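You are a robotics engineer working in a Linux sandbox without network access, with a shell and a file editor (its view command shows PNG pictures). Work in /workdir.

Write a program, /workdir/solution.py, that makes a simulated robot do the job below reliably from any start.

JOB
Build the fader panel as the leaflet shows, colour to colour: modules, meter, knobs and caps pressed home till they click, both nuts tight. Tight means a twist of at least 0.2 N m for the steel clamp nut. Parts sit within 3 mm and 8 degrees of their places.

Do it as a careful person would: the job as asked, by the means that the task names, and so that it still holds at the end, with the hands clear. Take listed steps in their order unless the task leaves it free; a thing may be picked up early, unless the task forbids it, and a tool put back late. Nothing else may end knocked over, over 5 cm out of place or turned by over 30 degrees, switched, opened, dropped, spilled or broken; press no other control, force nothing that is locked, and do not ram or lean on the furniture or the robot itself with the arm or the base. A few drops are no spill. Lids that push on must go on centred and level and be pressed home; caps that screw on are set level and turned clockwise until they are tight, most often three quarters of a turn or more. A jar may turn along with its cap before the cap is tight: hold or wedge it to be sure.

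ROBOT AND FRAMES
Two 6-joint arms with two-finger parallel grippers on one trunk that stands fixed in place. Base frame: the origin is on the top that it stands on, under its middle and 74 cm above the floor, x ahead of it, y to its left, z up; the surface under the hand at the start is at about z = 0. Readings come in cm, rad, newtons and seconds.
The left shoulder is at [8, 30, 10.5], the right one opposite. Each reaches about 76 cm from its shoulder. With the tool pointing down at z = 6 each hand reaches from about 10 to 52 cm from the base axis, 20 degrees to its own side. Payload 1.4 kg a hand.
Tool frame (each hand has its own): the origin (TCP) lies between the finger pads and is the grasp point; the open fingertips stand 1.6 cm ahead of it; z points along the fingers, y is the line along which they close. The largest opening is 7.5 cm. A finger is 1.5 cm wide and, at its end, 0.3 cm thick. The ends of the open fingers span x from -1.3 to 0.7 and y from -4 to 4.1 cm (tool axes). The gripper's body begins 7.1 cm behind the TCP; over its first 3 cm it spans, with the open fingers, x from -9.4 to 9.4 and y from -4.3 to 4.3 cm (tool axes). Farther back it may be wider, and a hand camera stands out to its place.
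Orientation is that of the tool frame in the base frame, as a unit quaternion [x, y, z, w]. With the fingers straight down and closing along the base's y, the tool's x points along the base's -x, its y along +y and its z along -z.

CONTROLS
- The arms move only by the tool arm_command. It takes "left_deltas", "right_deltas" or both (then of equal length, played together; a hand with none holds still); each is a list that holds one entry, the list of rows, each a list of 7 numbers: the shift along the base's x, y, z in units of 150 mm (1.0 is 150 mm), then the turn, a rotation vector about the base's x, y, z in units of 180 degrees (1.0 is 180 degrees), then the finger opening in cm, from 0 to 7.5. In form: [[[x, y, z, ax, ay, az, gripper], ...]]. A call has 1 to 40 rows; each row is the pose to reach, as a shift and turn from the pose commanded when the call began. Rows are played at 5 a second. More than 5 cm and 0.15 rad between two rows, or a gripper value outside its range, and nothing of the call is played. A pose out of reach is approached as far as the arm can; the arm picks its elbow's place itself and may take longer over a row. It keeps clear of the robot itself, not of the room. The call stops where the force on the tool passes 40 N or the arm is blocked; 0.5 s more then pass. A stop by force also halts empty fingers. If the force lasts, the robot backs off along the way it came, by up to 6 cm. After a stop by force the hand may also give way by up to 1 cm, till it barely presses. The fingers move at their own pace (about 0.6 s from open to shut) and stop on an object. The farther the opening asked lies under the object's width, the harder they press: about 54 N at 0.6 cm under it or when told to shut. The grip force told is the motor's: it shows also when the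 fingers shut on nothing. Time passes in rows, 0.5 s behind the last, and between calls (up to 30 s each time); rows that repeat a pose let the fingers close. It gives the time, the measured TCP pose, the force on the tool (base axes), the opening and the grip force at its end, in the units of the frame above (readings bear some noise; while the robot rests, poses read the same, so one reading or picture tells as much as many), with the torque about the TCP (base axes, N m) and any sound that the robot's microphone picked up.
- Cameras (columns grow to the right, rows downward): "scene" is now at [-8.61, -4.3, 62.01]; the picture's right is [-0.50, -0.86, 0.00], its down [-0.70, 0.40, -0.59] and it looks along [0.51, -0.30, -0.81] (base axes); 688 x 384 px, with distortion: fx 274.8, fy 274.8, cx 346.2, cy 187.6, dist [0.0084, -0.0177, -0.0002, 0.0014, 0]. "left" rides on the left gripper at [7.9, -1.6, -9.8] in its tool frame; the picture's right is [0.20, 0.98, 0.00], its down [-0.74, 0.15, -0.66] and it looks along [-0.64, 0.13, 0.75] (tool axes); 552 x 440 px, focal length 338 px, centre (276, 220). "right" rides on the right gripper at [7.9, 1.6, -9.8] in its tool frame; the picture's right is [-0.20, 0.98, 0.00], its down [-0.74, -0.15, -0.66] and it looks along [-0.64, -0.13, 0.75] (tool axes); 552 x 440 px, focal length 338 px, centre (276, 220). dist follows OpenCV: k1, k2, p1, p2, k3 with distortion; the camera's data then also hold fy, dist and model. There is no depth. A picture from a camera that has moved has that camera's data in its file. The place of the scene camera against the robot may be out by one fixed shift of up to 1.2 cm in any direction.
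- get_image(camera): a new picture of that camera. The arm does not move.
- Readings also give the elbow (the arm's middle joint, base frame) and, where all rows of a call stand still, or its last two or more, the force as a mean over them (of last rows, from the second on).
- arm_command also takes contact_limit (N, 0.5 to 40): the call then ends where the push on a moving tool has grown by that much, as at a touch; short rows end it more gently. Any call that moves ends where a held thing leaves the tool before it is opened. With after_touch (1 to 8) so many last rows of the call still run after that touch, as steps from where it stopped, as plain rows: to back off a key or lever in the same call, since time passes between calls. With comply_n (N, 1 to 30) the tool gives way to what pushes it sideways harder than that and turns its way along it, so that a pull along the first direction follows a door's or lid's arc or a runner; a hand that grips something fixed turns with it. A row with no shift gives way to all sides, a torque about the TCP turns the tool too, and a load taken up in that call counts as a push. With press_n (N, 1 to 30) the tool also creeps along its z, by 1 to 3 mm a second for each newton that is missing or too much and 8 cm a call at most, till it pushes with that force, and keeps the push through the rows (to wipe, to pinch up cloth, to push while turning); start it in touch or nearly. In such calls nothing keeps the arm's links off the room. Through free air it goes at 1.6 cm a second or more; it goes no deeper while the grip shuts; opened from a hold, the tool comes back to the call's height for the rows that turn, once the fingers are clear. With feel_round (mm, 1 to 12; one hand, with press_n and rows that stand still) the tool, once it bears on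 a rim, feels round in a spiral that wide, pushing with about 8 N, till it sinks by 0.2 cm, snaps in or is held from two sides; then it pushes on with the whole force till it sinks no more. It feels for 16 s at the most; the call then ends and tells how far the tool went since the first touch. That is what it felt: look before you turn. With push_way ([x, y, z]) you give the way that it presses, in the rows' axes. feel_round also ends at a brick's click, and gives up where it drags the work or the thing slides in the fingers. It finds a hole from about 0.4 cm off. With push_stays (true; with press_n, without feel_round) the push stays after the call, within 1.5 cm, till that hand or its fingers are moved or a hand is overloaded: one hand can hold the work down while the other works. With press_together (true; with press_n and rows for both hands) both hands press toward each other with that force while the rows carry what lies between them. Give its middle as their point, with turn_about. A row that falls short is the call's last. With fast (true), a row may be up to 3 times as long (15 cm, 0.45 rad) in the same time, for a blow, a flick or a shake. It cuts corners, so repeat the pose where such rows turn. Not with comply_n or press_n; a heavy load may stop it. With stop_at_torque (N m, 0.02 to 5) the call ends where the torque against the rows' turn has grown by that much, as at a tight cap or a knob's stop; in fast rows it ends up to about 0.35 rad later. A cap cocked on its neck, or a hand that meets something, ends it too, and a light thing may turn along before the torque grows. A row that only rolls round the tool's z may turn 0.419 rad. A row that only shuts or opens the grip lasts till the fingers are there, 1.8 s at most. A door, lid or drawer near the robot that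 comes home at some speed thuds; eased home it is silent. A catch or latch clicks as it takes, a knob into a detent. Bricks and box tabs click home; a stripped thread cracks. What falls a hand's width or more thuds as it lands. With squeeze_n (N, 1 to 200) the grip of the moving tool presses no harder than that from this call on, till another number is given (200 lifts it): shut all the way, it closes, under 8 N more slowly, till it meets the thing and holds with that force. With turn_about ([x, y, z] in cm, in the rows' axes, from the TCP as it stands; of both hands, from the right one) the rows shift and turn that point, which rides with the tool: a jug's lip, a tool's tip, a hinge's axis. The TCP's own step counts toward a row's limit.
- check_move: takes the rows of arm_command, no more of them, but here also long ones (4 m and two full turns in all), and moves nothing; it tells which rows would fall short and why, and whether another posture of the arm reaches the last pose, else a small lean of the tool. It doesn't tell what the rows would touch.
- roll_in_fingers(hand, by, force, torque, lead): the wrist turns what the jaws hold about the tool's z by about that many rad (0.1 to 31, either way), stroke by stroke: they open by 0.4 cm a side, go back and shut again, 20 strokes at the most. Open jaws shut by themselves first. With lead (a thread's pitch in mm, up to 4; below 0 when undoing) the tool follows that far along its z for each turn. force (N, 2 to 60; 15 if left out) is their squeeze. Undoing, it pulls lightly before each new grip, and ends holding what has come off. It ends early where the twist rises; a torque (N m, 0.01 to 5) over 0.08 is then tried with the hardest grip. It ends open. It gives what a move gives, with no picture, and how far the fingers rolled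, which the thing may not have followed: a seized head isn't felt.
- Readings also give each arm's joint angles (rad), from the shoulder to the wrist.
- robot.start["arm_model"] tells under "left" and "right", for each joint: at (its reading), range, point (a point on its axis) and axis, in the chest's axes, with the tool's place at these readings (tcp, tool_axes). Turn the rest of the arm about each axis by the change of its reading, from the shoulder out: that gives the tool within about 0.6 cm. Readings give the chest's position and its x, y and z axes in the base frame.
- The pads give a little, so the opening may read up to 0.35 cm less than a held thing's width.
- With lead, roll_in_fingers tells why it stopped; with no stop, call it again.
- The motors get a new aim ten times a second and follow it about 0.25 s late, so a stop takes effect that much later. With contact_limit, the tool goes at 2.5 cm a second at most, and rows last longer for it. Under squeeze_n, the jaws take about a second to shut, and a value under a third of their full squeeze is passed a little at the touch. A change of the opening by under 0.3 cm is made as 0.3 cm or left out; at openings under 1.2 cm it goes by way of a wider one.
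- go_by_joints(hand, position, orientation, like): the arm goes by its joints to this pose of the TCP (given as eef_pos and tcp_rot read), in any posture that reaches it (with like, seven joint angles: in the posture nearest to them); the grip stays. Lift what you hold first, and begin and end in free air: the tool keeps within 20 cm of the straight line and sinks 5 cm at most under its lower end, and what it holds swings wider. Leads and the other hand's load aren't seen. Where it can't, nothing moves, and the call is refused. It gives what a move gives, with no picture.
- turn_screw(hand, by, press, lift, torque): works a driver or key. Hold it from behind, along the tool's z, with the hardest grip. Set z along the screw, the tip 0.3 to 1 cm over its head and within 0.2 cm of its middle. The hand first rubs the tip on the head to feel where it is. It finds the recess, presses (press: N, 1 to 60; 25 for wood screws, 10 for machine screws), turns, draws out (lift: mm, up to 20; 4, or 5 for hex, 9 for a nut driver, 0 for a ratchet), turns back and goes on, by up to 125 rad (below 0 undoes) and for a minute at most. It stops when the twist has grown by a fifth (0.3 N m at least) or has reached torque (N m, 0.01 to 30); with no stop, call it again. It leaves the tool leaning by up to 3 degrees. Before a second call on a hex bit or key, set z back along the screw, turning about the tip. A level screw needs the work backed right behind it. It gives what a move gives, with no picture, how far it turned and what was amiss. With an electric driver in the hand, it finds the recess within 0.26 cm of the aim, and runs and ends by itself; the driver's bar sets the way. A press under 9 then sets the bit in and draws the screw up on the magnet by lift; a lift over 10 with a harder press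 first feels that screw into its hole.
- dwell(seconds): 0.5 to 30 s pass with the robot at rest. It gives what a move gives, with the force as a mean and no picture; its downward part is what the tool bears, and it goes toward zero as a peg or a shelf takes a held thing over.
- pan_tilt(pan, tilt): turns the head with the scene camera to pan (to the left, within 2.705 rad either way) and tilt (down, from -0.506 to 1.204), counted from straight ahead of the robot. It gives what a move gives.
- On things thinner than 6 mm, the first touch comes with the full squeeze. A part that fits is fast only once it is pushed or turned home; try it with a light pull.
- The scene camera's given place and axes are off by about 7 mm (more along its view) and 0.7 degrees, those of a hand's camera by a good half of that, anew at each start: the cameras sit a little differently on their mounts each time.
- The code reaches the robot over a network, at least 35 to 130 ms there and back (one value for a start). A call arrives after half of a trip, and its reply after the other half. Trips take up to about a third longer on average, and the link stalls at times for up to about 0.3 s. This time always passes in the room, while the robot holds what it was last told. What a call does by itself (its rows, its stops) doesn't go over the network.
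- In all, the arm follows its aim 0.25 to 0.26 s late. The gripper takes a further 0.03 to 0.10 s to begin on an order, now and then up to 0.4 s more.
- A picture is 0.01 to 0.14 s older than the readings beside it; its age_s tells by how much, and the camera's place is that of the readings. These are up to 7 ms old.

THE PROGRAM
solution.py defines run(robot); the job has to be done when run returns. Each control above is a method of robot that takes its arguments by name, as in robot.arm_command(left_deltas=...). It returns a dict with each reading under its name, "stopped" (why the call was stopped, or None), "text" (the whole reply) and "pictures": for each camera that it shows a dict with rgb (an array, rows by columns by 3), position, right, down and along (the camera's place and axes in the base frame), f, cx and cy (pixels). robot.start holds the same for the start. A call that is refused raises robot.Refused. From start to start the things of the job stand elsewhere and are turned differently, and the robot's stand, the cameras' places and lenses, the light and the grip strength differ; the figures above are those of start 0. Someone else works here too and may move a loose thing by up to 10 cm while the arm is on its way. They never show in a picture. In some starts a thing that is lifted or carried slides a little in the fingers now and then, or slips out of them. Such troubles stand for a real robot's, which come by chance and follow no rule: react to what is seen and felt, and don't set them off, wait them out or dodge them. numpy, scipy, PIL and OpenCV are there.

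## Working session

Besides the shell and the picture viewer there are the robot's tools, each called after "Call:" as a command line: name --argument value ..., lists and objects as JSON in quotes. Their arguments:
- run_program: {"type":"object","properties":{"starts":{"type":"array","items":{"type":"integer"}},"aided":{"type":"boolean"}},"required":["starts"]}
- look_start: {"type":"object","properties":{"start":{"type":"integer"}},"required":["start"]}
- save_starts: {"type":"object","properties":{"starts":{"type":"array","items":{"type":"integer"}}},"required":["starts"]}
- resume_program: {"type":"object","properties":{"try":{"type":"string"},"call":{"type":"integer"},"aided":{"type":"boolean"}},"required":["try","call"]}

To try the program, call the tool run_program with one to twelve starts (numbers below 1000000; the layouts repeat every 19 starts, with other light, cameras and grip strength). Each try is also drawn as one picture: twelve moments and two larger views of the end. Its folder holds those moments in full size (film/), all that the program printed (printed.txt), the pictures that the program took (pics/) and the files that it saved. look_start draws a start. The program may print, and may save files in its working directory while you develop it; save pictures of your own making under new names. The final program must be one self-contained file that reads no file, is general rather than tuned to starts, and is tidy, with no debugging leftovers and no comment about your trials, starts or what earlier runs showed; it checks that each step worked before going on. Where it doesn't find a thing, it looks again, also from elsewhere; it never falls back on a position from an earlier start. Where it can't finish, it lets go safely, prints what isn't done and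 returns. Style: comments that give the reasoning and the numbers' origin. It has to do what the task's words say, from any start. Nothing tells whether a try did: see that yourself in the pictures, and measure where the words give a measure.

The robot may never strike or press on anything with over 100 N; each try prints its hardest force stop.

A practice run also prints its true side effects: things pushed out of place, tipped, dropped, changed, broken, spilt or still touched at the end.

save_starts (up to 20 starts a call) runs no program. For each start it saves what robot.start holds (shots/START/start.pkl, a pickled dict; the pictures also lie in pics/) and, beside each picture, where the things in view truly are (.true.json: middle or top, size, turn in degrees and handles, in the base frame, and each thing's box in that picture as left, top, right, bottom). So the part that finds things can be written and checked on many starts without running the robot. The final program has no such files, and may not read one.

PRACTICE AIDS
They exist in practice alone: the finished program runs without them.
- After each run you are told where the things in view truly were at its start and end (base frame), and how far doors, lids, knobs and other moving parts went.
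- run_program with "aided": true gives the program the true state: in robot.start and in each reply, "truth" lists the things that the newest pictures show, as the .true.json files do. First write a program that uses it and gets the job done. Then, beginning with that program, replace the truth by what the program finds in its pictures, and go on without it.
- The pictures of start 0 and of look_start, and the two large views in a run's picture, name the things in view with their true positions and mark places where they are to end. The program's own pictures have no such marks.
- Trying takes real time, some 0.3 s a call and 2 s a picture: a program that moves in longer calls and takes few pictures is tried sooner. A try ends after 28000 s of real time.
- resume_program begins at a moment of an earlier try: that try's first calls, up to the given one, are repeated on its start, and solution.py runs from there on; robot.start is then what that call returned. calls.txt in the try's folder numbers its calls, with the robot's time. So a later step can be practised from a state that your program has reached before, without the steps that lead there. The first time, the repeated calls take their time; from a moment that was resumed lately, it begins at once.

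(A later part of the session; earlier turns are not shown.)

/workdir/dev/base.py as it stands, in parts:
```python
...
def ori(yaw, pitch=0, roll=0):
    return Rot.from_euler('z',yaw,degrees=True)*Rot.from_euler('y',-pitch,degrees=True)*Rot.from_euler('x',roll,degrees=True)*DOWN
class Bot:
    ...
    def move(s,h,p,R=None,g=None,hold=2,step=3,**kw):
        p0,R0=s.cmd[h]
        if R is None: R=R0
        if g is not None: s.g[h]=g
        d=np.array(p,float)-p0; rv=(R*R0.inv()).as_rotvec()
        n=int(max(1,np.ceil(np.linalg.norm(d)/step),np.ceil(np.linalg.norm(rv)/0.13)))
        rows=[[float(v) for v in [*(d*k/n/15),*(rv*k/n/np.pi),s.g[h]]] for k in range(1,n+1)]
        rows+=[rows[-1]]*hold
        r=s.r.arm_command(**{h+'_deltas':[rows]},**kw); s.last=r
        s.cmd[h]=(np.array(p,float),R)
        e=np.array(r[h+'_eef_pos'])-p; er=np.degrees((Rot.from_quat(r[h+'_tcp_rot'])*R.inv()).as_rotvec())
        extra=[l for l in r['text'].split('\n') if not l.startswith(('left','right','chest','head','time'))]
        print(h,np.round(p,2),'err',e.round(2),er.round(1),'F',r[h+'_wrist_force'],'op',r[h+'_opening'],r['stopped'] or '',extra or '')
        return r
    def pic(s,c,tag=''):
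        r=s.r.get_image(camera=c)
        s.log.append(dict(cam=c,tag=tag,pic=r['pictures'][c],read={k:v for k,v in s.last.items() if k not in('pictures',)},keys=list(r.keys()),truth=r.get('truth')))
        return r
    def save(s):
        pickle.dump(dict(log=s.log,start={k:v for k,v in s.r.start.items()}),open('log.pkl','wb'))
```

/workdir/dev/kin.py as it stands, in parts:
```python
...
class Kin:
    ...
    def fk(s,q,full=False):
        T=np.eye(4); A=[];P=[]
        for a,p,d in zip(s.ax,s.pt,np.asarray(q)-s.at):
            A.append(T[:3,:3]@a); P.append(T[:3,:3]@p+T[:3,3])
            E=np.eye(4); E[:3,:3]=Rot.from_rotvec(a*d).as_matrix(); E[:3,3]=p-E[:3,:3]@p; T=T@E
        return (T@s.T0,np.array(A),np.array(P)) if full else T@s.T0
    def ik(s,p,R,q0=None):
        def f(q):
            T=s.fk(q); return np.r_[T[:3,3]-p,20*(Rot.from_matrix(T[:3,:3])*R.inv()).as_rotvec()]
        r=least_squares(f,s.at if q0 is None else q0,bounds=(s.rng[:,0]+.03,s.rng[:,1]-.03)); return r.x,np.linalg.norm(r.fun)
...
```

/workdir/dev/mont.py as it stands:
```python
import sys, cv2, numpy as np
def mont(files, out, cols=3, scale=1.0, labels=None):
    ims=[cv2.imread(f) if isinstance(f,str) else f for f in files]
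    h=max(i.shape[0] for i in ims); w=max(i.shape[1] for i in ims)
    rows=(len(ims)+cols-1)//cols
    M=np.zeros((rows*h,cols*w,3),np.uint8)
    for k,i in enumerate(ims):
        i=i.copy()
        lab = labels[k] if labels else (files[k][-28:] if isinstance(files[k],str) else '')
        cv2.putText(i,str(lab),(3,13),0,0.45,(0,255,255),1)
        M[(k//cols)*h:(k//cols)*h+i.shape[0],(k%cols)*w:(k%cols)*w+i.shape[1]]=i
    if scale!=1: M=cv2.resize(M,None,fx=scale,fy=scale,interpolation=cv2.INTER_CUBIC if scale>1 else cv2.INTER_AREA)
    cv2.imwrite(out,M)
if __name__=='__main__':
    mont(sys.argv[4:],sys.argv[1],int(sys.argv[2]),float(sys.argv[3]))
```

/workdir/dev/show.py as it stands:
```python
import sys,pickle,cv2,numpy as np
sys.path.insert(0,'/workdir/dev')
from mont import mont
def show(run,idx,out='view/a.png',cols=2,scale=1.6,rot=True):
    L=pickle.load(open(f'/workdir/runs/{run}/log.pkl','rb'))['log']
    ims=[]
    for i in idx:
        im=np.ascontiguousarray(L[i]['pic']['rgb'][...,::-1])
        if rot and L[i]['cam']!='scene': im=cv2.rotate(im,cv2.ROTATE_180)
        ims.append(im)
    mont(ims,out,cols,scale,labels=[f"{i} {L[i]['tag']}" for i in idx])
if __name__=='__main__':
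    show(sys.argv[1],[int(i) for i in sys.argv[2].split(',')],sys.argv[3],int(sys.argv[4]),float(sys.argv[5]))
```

Call:
run_program --starts '[11,5,10,0]' --aided true

```text
start 11: the program ran to its end; ended at 160 s after 114 calls; force stops 0; side effects: none; picture: runs/005_start11/film.png
truly, at the start (base frame, cm): module clamp bar middle [46.5, 6.5, 2.3], turned -90.0 degrees; red channel module middle [29.5, -16.5, 3.1], turned -90.0 degrees; red gain knob middle [20.0, -31.7, 1.9], turned 125.0 degrees; red fader cap middle [17.1, 31.0, 0.7], turned 114.0 degrees; red square keycap middle [46.7, 24.1, 1.6], turned 83.0 degrees; yellow channel module middle [29.5, -24.5, 3.1], turned -90.0 degrees; yellow gain knob middle [46.4, 46.3, 0.9], turned 169.0 degrees; yellow fader cap middle [49.5, -31.0, 1.7], turned 80.0 degrees; yellow square keycap middle [42.1, -18.0, 1.6], turned -21.0 degrees; blue channel module middle [29.5, 31.5, 3.1], turned -90.0 degrees; blue gain knob middle [16.7, -14.4, 0.9], turned -31.0 degrees; blue fader cap middle [40.8, -36.2, 1.7], turned -146.0 degrees; blue square keycap middle [50.1, 36.8, 1.6], turned 156.0 degrees; green channel module middle [29.5, 23.5, 3.1], turned -90.0 degrees; green gain knob middle [51.4, 30.5, 0.8], turned -99.0 degrees; green fader cap middle [32.3, -35.1, 1.7], turned 118.0 degrees
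truly, at the end (base frame, cm): module clamp bar middle [46.5, 6.5, 2.3], turned -90.0 degrees; red channel module middle [29.5, -16.5, 3.1], turned -90.0 degrees; red gain knob middle [20.0, -31.7, 1.9], turned 125.0 degrees; red fader cap middle [17.1, 31.0, 0.7], turned 114.0 degrees; red square keycap middle [46.7, 24.1, 1.6], turned 83.0 degrees; yellow channel module middle [29.5, -24.5, 3.1], turned -90.0 degrees; yellow gain knob middle [46.4, 46.3, 0.9], turned 169.0 degrees; yellow fader cap middle [49.5, -31.0, 1.7], turned 80.0 degrees; yellow square keycap middle [42.1, -18.0, 1.6], turned -21.0 degrees; blue channel module middle [29.5, 31.5, 3.1], turned -90.0 degrees; blue gain knob middle [16.7, -14.4, 0.9], turned -31.0 degrees; blue fader cap middle [40.8, -36.2, 1.7], turned -146.0 degrees; blue square keycap middle [50.1, 36.8, 1.6], turned 156.0 degrees; green channel module middle [29.5, 23.5, 3.1], turned -90.0 degrees; green gain knob middle [51.4, 30.5, 0.8], turned -99.0 degrees; green fader cap middle [32.3, -35.1, 1.7], turned 118.0 degrees
 [-0.4 -0.2  0.2] F [2.6, -0.6, 1.2] op 1.8  
left [28 30 16] err [ 0.31 -0.34  0.09] [-0.4 -0.2  0.2] F [2.7, -0.3, 1.8] op 0.0  
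left [28 30 16] err [ 0.29 -0.33  0.08] [-0.4 -0.2  0.2] F [1.6, -1.1, 1.8] op 7.5  
left [23.19  9.35 14.54] err [-0.09  0.07  0.  ] [ 0.1 -0.2  0.9] F [-1.7, 2.0, -2.3] op 7.5  
left [28.89 19.27 15.46] err [ 0.22 -0.31 -0.05] [ 0.3 -0.2  0.4] F [2.2, -1.9, 0.7] op 7.5  
left [34.63 21.75 12.99] err [-0.48  0.09  0.03] [ 0.9  0.4 -0.9] F [-3.1, 0.5, -1.7] op 7.5  
left [30.52 10.73 15.85] err [-0.22  0.09 -0.41] [-0.1  0.8  0.8] F [-1.0, 2.3, -2.7] op 7.5  
left [31.44  6.8  11.44] err [-0.08 -0.24 -0.38] [ 0.3  1.  -1.1] F [2.8, -3.3, 2.1] op 7.5  
left [30.46  1.53 11.18] err [ 0.1  -0.01 -0.6 ] [0.9 0.8 1.2] F [3.0, -4.9, 1.6] op 7.5  
left [28.92 17.14 13.8 ] err [ 0.35 -0.34 -0.08] [-0.2 -0.3 -0.7] F [2.4, -1.5, 0.6] op 7.5  
left [28.13  5.35 12.13] err [-0.05 -0.09 -0.2 ] [0.4 1.2 0.8] F [2.6, -2.9, 1.4] op 7.5  
left [20.95  9.49 15.85] err [-0.06  0.23 -0.04] [ 0.3 -0.4 -1. ] F [-2.9, 1.5, -2.0] op 7.5  
left [23.36 11.01 16.22] err [-0.11  0.23 -0.1 ] [ 0.2 -0.4 -0.9] F [-3.4, 0.6, -2.2] op 7.5  
left [27.37  8.74 15.71] err [-0.12 -0.17 -0.09] [ 0.4  0.4 -0.9] F [2.8, -0.9, 1.6] op 7.5  
left [30.48 17.45 10.53] err [-0.12  0.02 -0.17] [0.3 1.2 1. ] F [1.9, -0.7, 0.6] op 7.5  
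left [20.67 -2.02 13.98] err [-0.07  0.16  0.31] [-1.   0.1 -0.3] F [-1.0, 4.7, -2.8] op 7.5  
left [30.23 19.49 12.57] err [ 0.01 -0.   -0.09] [0.7 0.5 0.5] F [2.5, -0.8, 1.8] op 7.5  
left [20.17 -2.59 12.74] err [-0.07  0.39  0.03] [-0.6  0.5 -0.1] F [-1.0, 3.8, -2.1] op 7.5  
left [32.41 17.03 16.16] err [ 0.19 -0.21 -0.17] [ 0.2 -0.2  0.7] F [2.7, -1.6, 0.4] op 7.5  
left [20.77 11.2  11.65] err [ 0.52 -0.13  0.58] [-1.1 -1.5 -0. ] F [0.3, 0.5, 0.5] op 7.5  
left [21.1   3.13 13.43] err [0.06 0.34 0.  ] [-0.1 -0.4 -0.2] F [-0.7, 2.7, -2.5] op 7.5  
left [21.43  6.67 15.45] err [-0.18  0.18 -0.05] [ 0.4 -0.7  0.2] F [-2.6, 1.8, -1.3] op 7.5  
left [29.16 11.13 13.75] err [-0.55 -0.07  0.08] [-0.3  0.6  0.3] F [-1.5, 0.3, -0.6] op 7.5  
left [28.54  3.25 12.87] err [-0.06  0.35  0.13] [-0.5 -0.3 -0.3] F [-2.3, 2.5, -1.9] op 7.5  
left [25.9  -1.39 15.01] err [ 0.31  0.23 -0.48] [1.4 0.7 1.1] F [1.6, -1.4, 1.7] op 7.5  
left [26.95 14.3  15.51] err [ 0.06 -0.56  0.02] [-0.9 -0.1  0.1] F [2.3, -0.6, 0.8] op 7.5  
left [20 45 16] err [-0.3  -0.17 -0.26] [-0.1  0.6  0.5] F [-1.2, -1.9, -3.9] op 7.5  
real 157.79886412620544 1798748287.9737544

start 5: the program ran to its end; ended at 170 s after 114 calls; force stops 0; side effects: none; picture: runs/005_start5/film.png
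truly, at the start (base frame, cm): module clamp bar middle [46.5, -3.5, 2.3], turned -90.0 degrees; red channel module middle [29.5, -26.5, 3.1], turned -90.0 degrees; red gain knob middle [14.9, -23.2, 0.9], turned 130.0 degrees; red fader cap middle [13.0, 10.6, 0.7], turned -169.0 degrees; red square keycap middle [43.5, 39.8, 0.6], turned -150.0 degrees; yellow channel module middle [34.4, -39.7, 3.1], turned -22.0 degrees; yellow gain knob middle [40.6, 15.5, 1.9], turned -87.0 degrees; yellow fader cap middle [42.9, -13.5, 1.7], turned -160.0 degrees; yellow square keycap middle [42.2, -47.7, 1.0], turned -111.0 degrees; blue channel module middle [29.5, 21.5, 3.1], turned -90.0 degrees; blue gain knob middle [14.4, -19.4, 0.9], turned -130.0 degrees; blue fader cap middle [46.9, -30.8, 1.7], turned 34.0 degrees; blue square keycap middle [40.6, 21.8, 1.6], turned -75.0 degrees; green channel module middle [29.5, 13.5, 3.1], turned -90.0 degrees; green gain knob middle [41.6, 35.2, 0.9], turned -103.0 degrees; green fader cap middle [52.4, -45.6, 0.7], turned -151.0 degrees
truly, at the end (base frame, cm): module clamp bar middle [46.5, -3.5, 2.3], turned -90.0 degrees; red channel module middle [29.5, -26.5, 3.1], turned -90.0 degrees; red gain knob middle [14.9, -23.2, 0.9], turned 130.0 degrees; red fader cap middle [13.0, 10.6, 0.7], turned -169.0 degrees; red square keycap middle [43.5, 39.8, 0.6], turned -150.0 degrees; yellow channel module middle [34.4, -39.7, 3.1], turned -22.0 degrees; yellow gain knob middle [40.6, 15.5, 1.9], turned -87.0 degrees; yellow fader cap middle [42.9, -13.5, 1.7], turned -160.0 degrees; yellow square keycap middle [42.2, -47.7, 1.0], turned -111.0 degrees; blue channel module middle [29.5, 21.5, 3.1], turned -90.0 degrees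; blue gain knob middle [14.4, -19.4, 0.9], turned -130.0 degrees; blue fader cap middle [46.9, -30.8, 1.7], turned 34.0 degrees; blue square keycap middle [40.6, 21.8, 1.6], turned -75.0 degrees; green channel module middle [29.5, 13.5, 3.1], turned -90.0 degrees; green gain knob middle [41.6, 35.2, 0.9], turned -103.0 degrees; green fader cap middle [52.4, -45.6, 0.7], turned -151.0 degrees
-0.5 -0.6 -0. ] F [1.1, -0.2, 0.8] op 1.8  
left [28 30 16] err [ 0.32 -0.24  0.13] [-0.3 -0.4 -0. ] F [0.9, -0.6, 0.9] op 0.0  
left [28 30 16] err [ 0.31 -0.24  0.13] [-0.3 -0.4 -0. ] F [0.9, -0.9, -0.2] op 7.5  
left [22.39 -0.71 10.46] err [0.06 0.32 0.08] [-0.2 -0.4  1.1] F [-1.2, 3.5, -1.6] op 7.5  
left [22.75  7.67 15.78] err [ 0.34 -0.46 -0.3 ] [ 0.2 -0.1 -0.8] F [2.4, -3.6, 1.3] op 7.5  
left [26.49 -6.21 11.36] err [0.25 0.4  0.26] [ 0.2 -0.6  1.3] F [-1.6, 3.6, -2.0] op 7.5  
left [30.06  2.48 11.46] err [ 0.11 -0.52 -0.61] [ 0.   0.5 -1. ] F [4.0, -3.8, 1.5] op 7.5  
left [27.58 -5.78 10.61] err [-0.    0.29  0.69] [-0.6  0.1  1. ] F [0.3, 1.7, 0.4] op 7.5  
left [33.17  4.22 13.43] err [ 0.08  0.08 -0.53] [ 1.   0.2 -0.8] F [3.0, -2.5, 1.2] op 7.5  
left [33.13  2.01 11.24] err [-0.16  0.17  0.28] [-0.9 -0.  -0.5] F [-4.0, 3.3, -1.4] op 7.5  
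left [22.35 -3.39 10.32] err [ 0.06  0.05 -0.36] [ 1.   0.5 -0.4] F [1.9, -3.3, 0.7] op 7.5  
left [25.26  6.71 12.24] err [-0.57 -0.03 -0.03] [-0.6  0.4  0.2] F [-2.3, 1.8, -1.4] op 7.5  
left [25.38  6.11 13.12] err [-0.02 -0.06 -0.02] [0.2 1.2 0.6] F [2.0, -1.8, 0.9] op 7.5  
left [26.71  2.55 12.28] err [-0.09  0.14  0.09] [ 0.2 -0.9 -0.9] F [-2.6, 3.3, -2.4] op 7.5  
left [28.21  4.39 14.65] err [-0.45 -0.15 -0.9 ] [ 0.6  1.5 -1.2] F [-1.4, 0.3, -1.5] op 7.5  
left [20.06  7.7  11.5 ] err [ 0.03 -0.06 -0.17] [0.7 0.8 1. ] F [2.4, -3.6, 0.8] op 7.5  
left [ 20.23 -13.49  12.02] err [-0.15  0.74  0.24] [ 0.4  0.4 -0.4] F [-1.6, 4.7, -1.8] op 7.5  
left [21.31  4.74 11.39] err [ 0.33 -0.29 -0.33] [ 0.6 -0.2  0.1] F [1.1, -1.9, 0.5] op 7.5  
left [32.77 10.1  16.77] err [-0.1  -0.04 -0.75] [1.3 1.1 0.3] F [0.2, -0.5, -0.7] op 7.5  
left [25.1   5.98 12.93] err [ 0.   -0.02 -0.25] [ 0.5  0.9 -0.7] F [2.8, -2.6, 1.6] op 7.5  
left [23.76  5.69 12.25] err [-0.26  0.16  0.01] [ 0.3 -0.7  0.3] F [-2.3, 1.9, -1.8] op 7.5  
left [28.23  5.79 14.14] err [-0.44 -0.    0.19] [-0.7  0.  -1.2] F [-3.7, 2.9, -2.1] op 7.5  
left [24.98  2.52 12.5 ] err [ 0.07 -0.08 -0.36] [0.6 1.2 1.1] F [2.5, -3.3, 1.3] op 7.5  
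left [24.07 -3.27 13.48] err [-0.01  0.29  0.22] [-0.5  0.6 -0.5] F [-1.2, 5.3, -3.0] op 7.5  
left [30.9   2.16 10.46] err [-0.09  0.24  0.17] [ 0.2 -0.5  0.6] F [-2.2, 3.5, -1.8] op 7.5  
left [29.45 16.08 13.23] err [-0.   -0.25  0.05] [ 0.   0.5 -1. ] F [2.4, -0.6, 1.8] op 7.5  
left [20 45 16] err [-0.14 -0.11 -0.33] [0.2 0.4 0.2] F [-0.8, -1.9, -2.2] op 7.5  
real 164.23986053466797 1798748291.2183511

start 10: the program ran to its end; ended at 181 s after 114 calls; force stops 0; side effects: none; picture: runs/005_start10/film.png
truly, at the start (base frame, cm): module clamp bar middle [41.5, -8.5, 2.3], turned -90.0 degrees; red channel module middle [24.5, -31.5, 3.1], turned -90.0 degrees; red gain knob middle [12.2, -47.8, 0.8], turned -89.0 degrees; red fader cap middle [-0.5, 15.4, 0.7], turned 64.0 degrees; red square keycap middle [31.4, 21.0, 1.6], turned -71.0 degrees; yellow channel module middle [24.5, -39.5, 3.1], turned -90.0 degrees; yellow gain knob middle [35.5, 34.1, 0.9], turned 21.0 degrees; yellow fader cap middle [36.3, -34.4, 1.7], turned 139.0 degrees; yellow square keycap middle [47.0, -49.2, 1.0], turned -113.0 degrees; blue channel module middle [24.5, 16.5, 3.1], turned -90.0 degrees; blue gain knob middle [11.7, -17.7, 0.9], turned 96.0 degrees; blue fader cap middle [44.2, -33.3, 1.7], turned 80.0 degrees; blue square keycap middle [29.8, 35.0, 0.6], turned 61.0 degrees; green channel module middle [24.5, 8.5, 3.1], turned -90.0 degrees; green gain knob middle [41.1, 14.5, 1.9], turned 158.0 degrees; green fader cap middle [39.8, -48.2, 1.7], turned 57.0 degrees
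truly, at the end (base frame, cm): module clamp bar middle [41.5, -8.5, 2.3], turned -90.0 degrees; red channel module middle [24.5, -31.5, 3.1], turned -90.0 degrees; red fader cap middle [-0.5, 15.4, 0.7], turned 64.0 degrees; red square keycap middle [31.4, 21.0, 1.6], turned -71.0 degrees; yellow channel module middle [24.5, -39.5, 3.1], turned -90.0 degrees; yellow gain knob middle [35.5, 34.1, 0.9], turned 21.0 degrees; yellow fader cap middle [36.3, -34.4, 1.7], turned 139.0 degrees; yellow square keycap middle [47.0, -49.2, 1.0], turned -113.0 degrees; blue channel module middle [24.5, 16.5, 3.1], turned -90.0 degrees; blue gain knob middle [11.7, -17.7, 0.9], turned 96.0 degrees; blue fader cap middle [44.2, -33.3, 1.7], turned 80.0 degrees; blue square keycap middle [29.8, 35.0, 0.6], turned 61.0 degrees; green channel module middle [24.5, 8.5, 3.1], turned -90.0 degrees; green gain knob middle [41.1, 14.5, 1.9], turned 158.0 degrees; green fader cap middle [39.8, -48.2, 1.7], turned 57.0 degrees; green square keycap middle [18.4, 22.8, 1.6], turned 31.0 degrees
.17] [-0.7 -0.2 -0.2] F [1.5, -1.9, 1.5] op 1.8  
left [28 30 16] err [ 0.13 -0.31  0.04] [-0.7  0.1 -0.2] F [0.7, -0.6, 2.4] op 0.0  
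left [28 30 16] err [ 0.12 -0.3   0.02] [-0.7  0.1 -0.2] F [1.4, -0.6, 1.4] op 7.5  
left [21.35 -6.11 13.95] err [0.19 0.35 0.09] [-0.3 -0.8 -0.4] F [-1.0, 4.4, -1.7] op 7.5  
left [26.68 -2.44 11.15] err [-0.15  0.12  0.56] [-0.1 -1.   0.2] F [-2.5, 2.9, -1.1] op 7.5  
left [21.02  2.54 15.38] err [0.28 0.24 0.07] [ 1.  -0.1  1. ] F [2.5, -1.4, 1.4] op 7.5  
left [21.36  5.07 11.98] err [ 0.19  0.05 -0.15] [1.5 0.2 0.5] F [2.7, -2.5, 1.6] op 7.5  
left [19.8  -2.14 11.76] err [-0.03  0.09  0.22] [-1.   0.2 -0.6] F [-1.7, 3.0, -0.8] op 7.5  
left [20.33  0.73 13.28] err [ 0.54 -0.37 -0.53] [ 0.6 -0.6  0.7] F [2.8, -2.3, 1.0] op 7.5  
left [26.51 -6.75  9.87] err [-0.35 -0.09  1.1 ] [-1.2 -0.3 -1.2] F [-0.7, -0.4, 1.9] op 7.5  
left [22.68  4.08 15.8 ] err [ 0.18 -0.51 -0.36] [-0.3  0.6  0.7] F [0.7, -2.8, 1.1] op 7.5  
left [21.25 -6.02 10.94] err [-0.36  0.12  0.76] [-0.9  0.1 -0.7] F [-1.2, 2.9, 0.2] op 7.5  
left [20.49 -7.3  10.5 ] err [ 0.28  0.19 -0.7 ] [1.4 0.1 1. ] F [1.6, -3.2, 1.1] op 7.5  
left [22.67 -5.31 11.52] err [-0.31 -0.    0.34] [-1.  -0.1 -0.7] F [-2.6, 4.4, -1.5] op 7.5  
left [30.12  0.63  9.63] err [-0.28 -0.18 -0.63] [1.2 1.2 0.6] F [1.8, -3.3, 2.2] op 7.5  
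left [23.52 -6.7  10.73] err [0.27 0.19 0.38] [-0.6 -1.3 -0.7] F [-2.0, 4.7, -2.2] op 7.5  
left [ 24.62 -11.96  12.22] err [ 0.05 -0.05 -0.89] [ 1.3  1.2 -0.8] F [3.3, -4.4, 1.7] op 7.5  
left [21.36 -2.48 13.98] err [-0.23 -0.03  0.32] [-1.2 -0.  -0.8] F [-2.2, 3.6, -1.2] op 7.5  
left [18.66 -0.07 11.13] err [ 0.31  0.11 -0.26] [ 1.3 -0.   1. ] F [0.8, -2.7, 0.4] op 7.5  
left [26.74 -2.53 10.79] err [-0.48 -0.06  0.23] [-0.9  0.2  0.2] F [-2.5, 3.7, -1.6] op 7.5  
left [21.77 -9.63  9.86] err [-0.04  0.01  0.85] [-0.9  0.3 -0.4] F [0.3, -0.8, 0.8] op 7.5  
left [28.26 -1.23 15.37] err [-0.42 -0.23  0.21] [-1.4  0.6  0.1] F [-1.3, 2.2, -0.9] op 7.5  
left [32.75 -1.16 12.95] err [-0.05  0.    0.47] [-0.4 -1.2  0.4] F [-2.7, 2.9, -2.1] op 7.5  
left [21.22 -1.29 10.12] err [ 0.01 -0.01 -0.29] [ 0.9  0.7 -0.6] F [1.5, -3.2, 0.7] op 7.5  
left [29.75  3.54 12.92] err [-0.24 -0.27 -0.36] [0.5 1.1 0. ] F [1.1, -2.5, 1.1] op 7.5  
left [28.88 16.77 14.46] err [ 0.5  -0.28 -0.15] [ 0.3 -0.7 -0.7] F [2.5, -2.1, 2.0] op 7.5  
left [20 45 16] err [-0.27 -0.08 -0.32] [0.8 0.3 0.3] F [-0.5, -1.2, -2.1] op 7.5  
real 172.9406898021698 1798748290.1427066

start 0: the program ran to its end; ended at 174 s after 114 calls; force stops 0; side effects: none; picture: runs/005_start0/film.png
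truly, at the start (base frame, cm): module clamp bar middle [46.5, -13.5, 2.3], turned -90.0 degrees; red channel module middle [29.5, -36.5, 3.1], turned -90.0 degrees; red gain knob middle [16.8, -53.8, 0.8], turned 94.0 degrees; red fader cap middle [11.9, 7.9, 0.7], turned -85.0 degrees; red square keycap middle [41.9, 7.6, 1.6], turned -147.0 degrees; yellow channel module middle [29.5, -44.5, 3.1], turned -90.0 degrees; yellow gain knob middle [44.8, 24.9, 0.9], turned 49.0 degrees; yellow fader cap middle [44.4, -56.1, 1.7], turned 49.0 degrees; yellow square keycap middle [49.9, -54.8, 1.6], turned -16.0 degrees; blue channel module middle [29.5, 11.5, 3.1], turned -90.0 degrees; blue fader cap middle [46.7, -39.7, 1.7], turned 44.0 degrees; blue square keycap middle [45.6, 19.5, 1.6], turned 130.0 degrees; green channel module middle [29.5, 3.5, 3.1], turned -90.0 degrees; green gain knob middle [47.0, 12.1, 1.9], turned -18.0 degrees; green fader cap middle [40.3, -52.6, 1.7], turned 116.0 degrees; green square keycap middle [22.9, 20.4, 1.6], turned -57.0 degrees
truly, at the end (base frame, cm): module clamp bar middle [46.5, -13.5, 2.3], turned -90.0 degrees; red channel module middle [29.5, -36.5, 3.1], turned -90.0 degrees; red gain knob middle [16.8, -53.8, 0.8], turned 94.0 degrees; red fader cap middle [11.9, 7.9, 0.7], turned -85.0 degrees; red square keycap middle [41.9, 7.6, 1.6], turned -147.0 degrees; yellow channel module middle [29.5, -44.5, 3.1], turned -90.0 degrees; yellow gain knob middle [44.8, 24.9, 0.9], turned 49.0 degrees; yellow fader cap middle [44.4, -56.1, 1.7], turned 49.0 degrees; yellow square keycap middle [49.9, -54.8, 1.6], turned -16.0 degrees; blue channel module middle [29.5, 11.5, 3.1], turned -90.0 degrees; blue gain knob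 middle [16.7, -42.5, 0.9], turned -103.0 degrees; blue fader cap middle [46.7, -39.7, 1.7], turned 44.0 degrees; blue square keycap middle [45.6, 19.5, 1.6], turned 130.0 degrees; green channel module middle [29.5, 3.5, 3.1], turned -90.0 degrees; green gain knob middle [47.0, 12.1, 1.9], turned -18.0 degrees; green fader cap middle [40.3, -52.6, 1.7], turned 116.0 degrees
.1] F [1.3, -0.4, 2.0] op 1.79  
left [28 30 16] err [ 0.44 -0.23  0.12] [-0.6 -0.4  0.1] F [2.0, -0.4, 2.1] op 0.0  
left [28 30 16] err [ 0.44 -0.23  0.1 ] [-0.5 -0.3 -0. ] F [2.1, -0.3, 2.0] op 7.5  
left [22.17 -2.08 12.12] err [ 0.05  0.63 -0.14] [ 0.6 -0.   0.9] F [-1.3, 2.9, -1.0] op 7.5  
left [25.74 -4.95 11.35] err [-0.09  0.15  0.21] [-0.8 -0.3  0.4] F [-1.8, 3.3, -2.8] op 7.5  
left [29.76 -3.45 13.3 ] err [-0.37 -0.26 -0.69] [ 0.8  1.1 -1.3] F [2.0, -3.8, 2.2] op 7.5  
left [ 32.53 -18.07  10.16] err [0.38 0.3  1.13] [-0.4 -1.4 -0.2] F [1.2, -0.3, 2.1] op 7.5  
left [24.68 -4.94 10.47] err [ 0.14  0.01 -0.61] [1.  1.4 0.9] F [1.9, -5.0, 2.1] op 7.5  
left [28.39  3.87 13.27] err [-0.08  0.01 -0.06] [1.1 0.2 0.5] F [2.8, -2.7, 1.5] op 7.5  
left [24.75 -4.99 12.78] err [-0.07  0.23  0.06] [-0.5  0.6  0.7] F [-2.1, 4.7, -2.4] op 7.5  
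left [19.41 -6.87 12.42] err [ 0.1   0.09 -0.51] [ 1.1  0.6 -0.7] F [1.4, -2.7, 0.9] op 7.5  
left [ 28.72 -11.79  12.37] err [-0.63 -0.09  0.23] [-1.1  0.4 -0.2] F [-1.5, 3.2, -1.3] op 7.5  
left [27.49 -4.78 10.99] err [-0.3  -0.17 -0.58] [ 1.2  0.8 -1.3] F [1.6, -4.6, 1.2] op 7.5  
left [35.23 -5.45 10.83] err [-0.25  0.11  0.36] [-0.5 -0.5  0.3] F [-3.8, 3.3, -1.7] op 7.5  
left [26.19 -3.95 12.53] err [-0.15  0.05  0.37] [-1.4  0.4  0.9] F [-1.8, 3.0, -0.7] op 7.5  
left [ 23.25 -12.07  14.94] err [ 0.4   0.1  -0.77] [ 1.8 -0.3 -0.2] F [1.4, -4.3, 1.0] op 7.5  
left [ 24.85 -19.16  13.93] err [0.17 0.26 0.52] [-1.   0.5  0.6] F [-0.6, 6.0, -2.6] op 7.5  
left [ 21.84 -10.6   11.69] err [-0.31 -0.1  -0.69] [ 1.3  0.7 -1.5] F [0.8, -3.9, 0.8] op 7.5  
left [ 22.16 -12.9   16.89] err [0.32 0.33 0.52] [-0.8 -0.5  1. ] F [-1.4, 4.7, -3.1] op 7.5  
left [ 25.28 -11.68  13.48] err [-0.31 -0.06 -0.86] [1.2 0.8 0.3] F [2.2, -3.9, 1.4] op 7.5  
left [38.5   2.81 13.74] err [0.06 0.16 0.29] [ 0.  -1.2 -0.7] F [-4.3, 2.9, -1.9] op 7.5  
left [41.07 -8.52  9.7 ] err [0.24 0.77 0.83] [ 0.4 -0.5  1.3] F [-2.0, 2.2, -0.9] op 7.5  
left [23.79 -7.93  9.75] err [ 0.68 -0.11  0.6 ] [-1.2 -1.5 -0.6] F [1.5, -0.8, 0.7] op 7.5  
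left [ 28.64 -11.71   9.81] err [0.23 0.24 0.48] [ 0.1 -0.4  0.8] F [1.5, -0.9, 0.8] op 7.5  
left [23.49 -5.53 12.75] err [ 0.04 -0.25 -0.76] [0.4 0.8 0.9] F [1.4, -1.9, 1.4] op 7.5  
left [25.74 12.24 14.38] err [-0.27 -0.12  0.04] [ 0.2  0.8 -1. ] F [0.5, -1.9, 1.5] op 7.5  
left [20 45 16] err [-0.43 -0.63 -0.25] [-0.8  0.6 -0.1] F [-1.5, -3.9, -1.2] op 7.49  
real 169.01327276229858 1798748290.8641655
```

```bash
cd /workdir; sed -i 's/        print(h,np.round(p,2)/        say(h,np.round(p,2)/' dev/base.py; cat >> dev/base.py <<'E'
def say(*a):
    with open('dev.txt','a') as f: print(*a,file=f)
def goto(b,K,h,p,R,**kw):
    """joint-space path, played as rows"""
    p0,R0=b.cmd[h]; q0,_=K.ik(p0,R0,np.array(b.last[h+'_joint angles'])[[0,1,3,4,5,6]].clip(K.rng[:,0]+.04,K.rng[:,1]-.04)); q1,e=K.ik(np.array(p,float),R)
    if e>.05: say('unreachable',p,e); return False
    n=int(np.clip(np.abs(q1-q0).sum()/0.1,2,36)); rows=[]
    for k in range(1,n+1):
        T=K.fk(q0+(q1-q0)*k/n); rows.append([float(v) for v in [*((T[:3,3]-p0)/15),*((Rot.from_matrix(T[:3,:3])*R0.inv()).as_rotvec()/np.pi),b.g[h]]])
    b.last=b.r.arm_command(**{h+'_deltas':[rows+[rows[-1]]*2]},fast=True); b.cmd[h]=(np.array(p,float),R)
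    say(h,np.round(p,1),np.round(np.array(b.last[h+'_eef_pos'])-p,2),b.last['stopped'],[l for l in b.last['text'].split('\n') if not l.startswith(('left','right','chest','head','time'))]); return True
E
cat > solution.py <<'E'
import sys; sys.path.insert(0,'/workdir/dev')
from base import *
from kin import Kin
def run(robot):
    b=Bot(robot)
    T={t['name']:t for t in robot.start['truth']}
    Ks={h:Kin(robot.start,h) for h in ('left','right')}
    want=[n for n,t in T.items() if t['tilt']>80]+['yellow gain knob','yellow fader cap','red square keycap','red channel module','needle meter']
    for n in want:
        if n not in T: continue
        c=np.array(T[n]['centre']); h='left' if c[1]>0 else 'right'; sg=1 if h=='left' else -1; K=Ks[h]
        for yaw in range(-180,180,40):
            for pitch,d in ((22,8.5),(12,10),(0,11)):
                R=Rot.from_euler('z',yaw,degrees=True)*ori(0,pitch)
                ray=R.apply([-.30,.05*sg,.95]); cam=c+[0,0,T[n]['size'][2]/2]-ray*d; p=cam-R.apply([7.9,-1.6*sg,-9.8])
                p[2]=max(p[2],7.6 if ('module' in n or 'meter' in n) else 5.2)
                if 'module' not in n and 'meter' not in n and (abs(p[0]-29.5)<15 and -50<p[1]-T['module clamp bar']['centre'][1]+0<31 and p[1]-T['module clamp bar']['centre'][1]>-37): p[2]=max(p[2],8)
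                if K.ik(p,R)[1]<.05 and p[0]<53 and np.hypot(p[0],p[1])>14 and np.hypot(p[0]-6,p[1]-30*sg)>16:
                    p0,R0=b.cmd[h]
                    goto(b,K,h,p0+[0,0,max(0,12-p0[2])],R0)
                    if goto(b,K,h,[p[0],p[1],12],R):
                        goto(b,K,h,p,R); b.pic(h,n)
                    break
    for h,sg in (('left',1),('right',-1)):
        p0,R0=b.cmd[h]; goto(b,Ks[h],h,p0+[0,0,max(0,12-p0[2])],R0); goto(b,Ks[h],h,[28,sg*30,16],ori(0,10))
    goto(b,Ks['left'],'left',[26,14,16],ori(-80,30))
    for yaw in (0,45,90,135):
        goto(b,Ks['right'],'right',[28,-12,13],ori(yaw,0)); b.pic('left','grip%d'%yaw)
    b.save()
E
```

```text
(no output)
```

Call:
run_program --starts '[13,17,6]' --aided true

```text
start 13: the program ran to its end; ended at 310 s after 146 calls; force stops 0; side effects: none; picture: runs/006_start13/film.png
truly, at the start (base frame, cm): module clamp bar middle [46.5, -13.5, 2.3], turned -90.0 degrees; red channel module middle [29.5, -36.5, 3.1], turned -90.0 degrees; red gain knob middle [16.7, -57.3, 0.9], turned -19.0 degrees; red fader cap middle [9.4, 15.9, 0.7], turned 71.0 degrees; red square keycap middle [47.8, 13.4, 1.6], turned 8.0 degrees; yellow channel module middle [29.5, -44.5, 3.1], turned -90.0 degrees; yellow gain knob middle [41.1, 17.3, 1.9], turned -171.0 degrees; yellow fader cap middle [38.2, -58.3, 0.7], turned -74.0 degrees; yellow square keycap middle [51.5, -48.1, 1.0], turned 3.0 degrees; blue channel module middle [29.5, 11.5, 3.1], turned -90.0 degrees; blue fader cap middle [47.5, -45.6, 1.7], turned -92.0 degrees; blue square keycap middle [34.7, 25.0, 1.0], turned 163.0 degrees; green channel module middle [29.5, 3.5, 3.1], turned -90.0 degrees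; green gain knob middle [43.5, 8.6, 1.9], turned -21.0 degrees; green fader cap middle [47.0, -52.6, 1.7], turned -94.0 degrees; green square keycap middle [8.8, 9.0, 0.6], turned 58.0 degrees
truly, at the end (base frame, cm): module clamp bar middle [46.5, -13.5, 2.3], turned -90.0 degrees; red channel module middle [29.5, -36.5, 3.1], turned -90.0 degrees; red gain knob middle [16.7, -57.3, 0.9], turned -19.0 degrees; red fader cap middle [9.4, 15.9, 0.7], turned 71.0 degrees; red square keycap middle [47.8, 13.4, 1.6], turned 8.0 degrees; yellow channel module middle [29.5, -44.5, 3.1], turned -90.0 degrees; yellow gain knob middle [41.1, 17.3, 1.9], turned -171.0 degrees; yellow square keycap middle [51.5, -48.1, 1.0], turned 3.0 degrees; blue channel module middle [29.5, 11.5, 3.1], turned -90.0 degrees; blue fader cap middle [47.5, -45.6, 1.7], turned -92.0 degrees; blue square keycap middle [34.7, 25.0, 1.0], turned 163.0 degrees; green channel module middle [29.5, 3.5, 3.1], turned -90.0 degrees; green gain knob middle [43.5, 8.6, 1.9], turned -21.0 degrees; green fader cap middle [47.0, -52.6, 1.7], turned -94.0 degrees; green square keycap middle [8.8, 9.0, 0.6], turned 58.0 degrees; needle meter middle [47.0, -30.1, 2.8], turned -161.0 degrees

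start 17: the program ran to its end; ended at 299 s after 151 calls; force stops 0; side effects: none; picture: runs/006_start17/film.png
truly, at the start (base frame, cm): module clamp bar middle [46.5, -8.5, 2.3], turned -90.0 degrees; red channel module middle [29.5, -31.5, 3.1], turned -90.0 degrees; red gain knob middle [22.4, -50.6, 1.9], turned -32.0 degrees; red fader cap middle [7.9, 18.0, 0.7], turned -141.0 degrees; red square keycap middle [38.4, 30.0, 1.0], turned 69.0 degrees; yellow channel module middle [29.5, -39.5, 3.1], turned -90.0 degrees; yellow gain knob middle [44.2, 26.7, 1.9], turned 86.0 degrees; yellow fader cap middle [47.8, -30.8, 1.7], turned -54.0 degrees; yellow square keycap middle [48.7, -48.5, 1.6], turned -16.0 degrees; blue channel module middle [29.5, 16.5, 3.1], turned -90.0 degrees; blue fader cap middle [36.8, -45.8, 1.7], turned 58.0 degrees; blue square keycap middle [44.1, 16.6, 1.6], turned -121.0 degrees; green channel module middle [29.5, 8.5, 3.1], turned -90.0 degrees; green gain knob middle [36.5, 21.8, 1.9], turned -139.0 degrees; green square keycap middle [20.8, 22.0, 1.6], turned 68.0 degrees; needle meter middle [45.7, -25.5, 2.8], turned -90.0 degrees
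truly, at the end (base frame, cm): module clamp bar middle [46.5, -8.5, 2.3], turned -90.0 degrees; red channel module middle [29.5, -31.5, 3.1], turned -90.0 degrees; red fader cap middle [7.9, 18.0, 0.7], turned -141.0 degrees; red square keycap middle [38.4, 30.0, 1.0], turned 69.0 degrees; yellow channel module middle [29.5, -39.5, 3.1], turned -90.0 degrees; yellow fader cap middle [47.8, -30.8, 1.7], turned -54.0 degrees; yellow square keycap middle [48.7, -48.5, 1.6], turned -16.0 degrees; blue channel module middle [29.5, 16.5, 3.1], turned -90.0 degrees; blue fader cap middle [36.8, -45.8, 1.7], turned 58.0 degrees; blue square keycap middle [44.1, 16.6, 1.6], turned -121.0 degrees; green channel module middle [29.5, 8.5, 3.1], turned -90.0 degrees; green gain knob middle [36.5, 21.8, 1.9], turned -139.0 degrees; green fader cap middle [30.0, -52.8, 0.7], turned -93.0 degrees; green square keycap middle [20.8, 22.0, 1.6], turned 68.0 degrees; needle meter middle [45.7, -25.5, 2.8], turned -90.0 degrees; steel clamp nut middle [34.8, 36.7, 0.7], turned -125.0 degrees

start 6: the program ran to its end; ended at 275 s after 136 calls; force stops 0; side effects: none; picture: runs/006_start6/film.png
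truly, at the start (base frame, cm): module clamp bar middle [46.5, -13.5, 2.3], turned -90.0 degrees; red channel module middle [29.5, -36.5, 3.1], turned -90.0 degrees; red fader cap middle [11.4, 4.1, 0.7], turned -107.0 degrees; red square keycap middle [43.5, 3.5, 1.6], turned -90.0 degrees; yellow channel module middle [29.5, -44.5, 3.1], turned -90.0 degrees; yellow gain knob middle [49.2, 22.3, 1.9], turned -147.0 degrees; yellow fader cap middle [42.5, -39.1, 1.7], turned -45.0 degrees; blue channel module middle [29.5, 11.5, 3.1], turned -90.0 degrees; blue gain knob middle [16.8, -50.7, 0.8], turned 92.0 degrees; blue square keycap middle [30.7, 27.5, 0.6], turned 167.0 degrees; green channel module middle [29.5, 3.5, 3.1], turned -90.0 degrees; green gain knob middle [36.9, 24.5, 0.9], turned 93.0 degrees; green fader cap middle [46.1, -52.5, 1.7], turned 33.0 degrees; green square keycap middle [11.4, 16.3, 0.6], turned 30.0 degrees; needle meter middle [45.7, -30.5, 2.8], turned -90.0 degrees; steel clamp nut middle [37.5, 33.8, 0.7], turned 110.0 degrees
truly, at the end (base frame, cm): module clamp bar middle [46.5, -13.5, 2.3], turned -90.0 degrees; red channel module middle [29.5, -36.5, 3.1], turned -90.0 degrees; red fader cap middle [11.4, 4.1, 0.7], turned -107.0 degrees; red square keycap middle [43.5, 3.5, 1.6], turned -90.0 degrees; yellow channel module middle [29.5, -44.5, 3.1], turned -90.0 degrees; yellow fader cap middle [42.5, -39.1, 1.7], turned -45.0 degrees; yellow square keycap middle [38.5, -54.1, 1.6], turned -123.0 degrees; blue channel module middle [29.5, 11.5, 3.1], turned -90.0 degrees; blue fader cap middle [33.2, -51.8, 1.7], turned -118.0 degrees; blue square keycap middle [30.7, 27.5, 0.6], turned 167.0 degrees; green channel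 module middle [29.5, 3.5, 3.1], turned -90.0 degrees; green fader cap middle [46.1, -52.5, 1.7], turned 33.0 degrees; green square keycap middle [11.4, 16.3, 0.6], turned 30.0 degrees; needle meter middle [45.7, -30.5, 2.8], turned -90.0 degrees; steel clamp nut middle [37.5, 33.8, 0.7], turned 110.0 degrees; steel clamp nut middle [46.4, -44.3, 1.7], turned -142.0 degrees
```

```bash
cd /workdir; cat > dev/crops.py <<'E'
import sys,pickle,cv2,numpy as np
sys.path.insert(0,'/workdir/dev')
from mont import mont
ims=[];labs=[];mods=[];ml=[]
for run in ('006_start13','006_start17','006_start6'):
    D=pickle.load(open(f'/workdir/runs/{run}/log.pkl','rb')); T={t['name']:t for t in D['start']['truth']}
    for i,l in enumerate(D['log']):
        if l['tag'] not in T: continue
        p=l['pic']; q=np.array([p['right'],p['down'],p['along']])@(np.array(T[l['tag']]['centre'])-p['position']); u=(q[:2]/q[2]*p['f']+[276,220]).astype(int)
        im=cv2.copyMakeBorder(np.ascontiguousarray(p['rgb'][...,::-1]),70,70,70,70,0)
        if 'module' in l['tag'] or 'meter' in l['tag']:
            mods.append(cv2.rotate(np.ascontiguousarray(p['rgb'][...,::-1]),cv2.ROTATE_180)); ml.append(run[9:]+' %d'%i)
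        else:
            c=im[u[1]:u[1]+140,u[0]:u[0]+140]
            if c.shape[:2]==(140,140): ims.append(cv2.rotate(c,cv2.ROTATE_180)); labs.append(run[9:]+' %d'%i)
print(len(ims),len(mods))
mont(ims,'/workdir/view/a.png',12,1.15,labs)
mont([m[120:] for m in mods[6:18]],'/workdir/view/b.png',3,1.15,ml[6:18])
E
python3 dev/crops.py; python3 - <<'E'
import sys; sys.path.insert(0,'/workdir/dev')
from show import *
show('006_start6',[-4,-3,-2,-1],'/workdir/view/c.png',2,1.2)
E
```

```text
17 32
```

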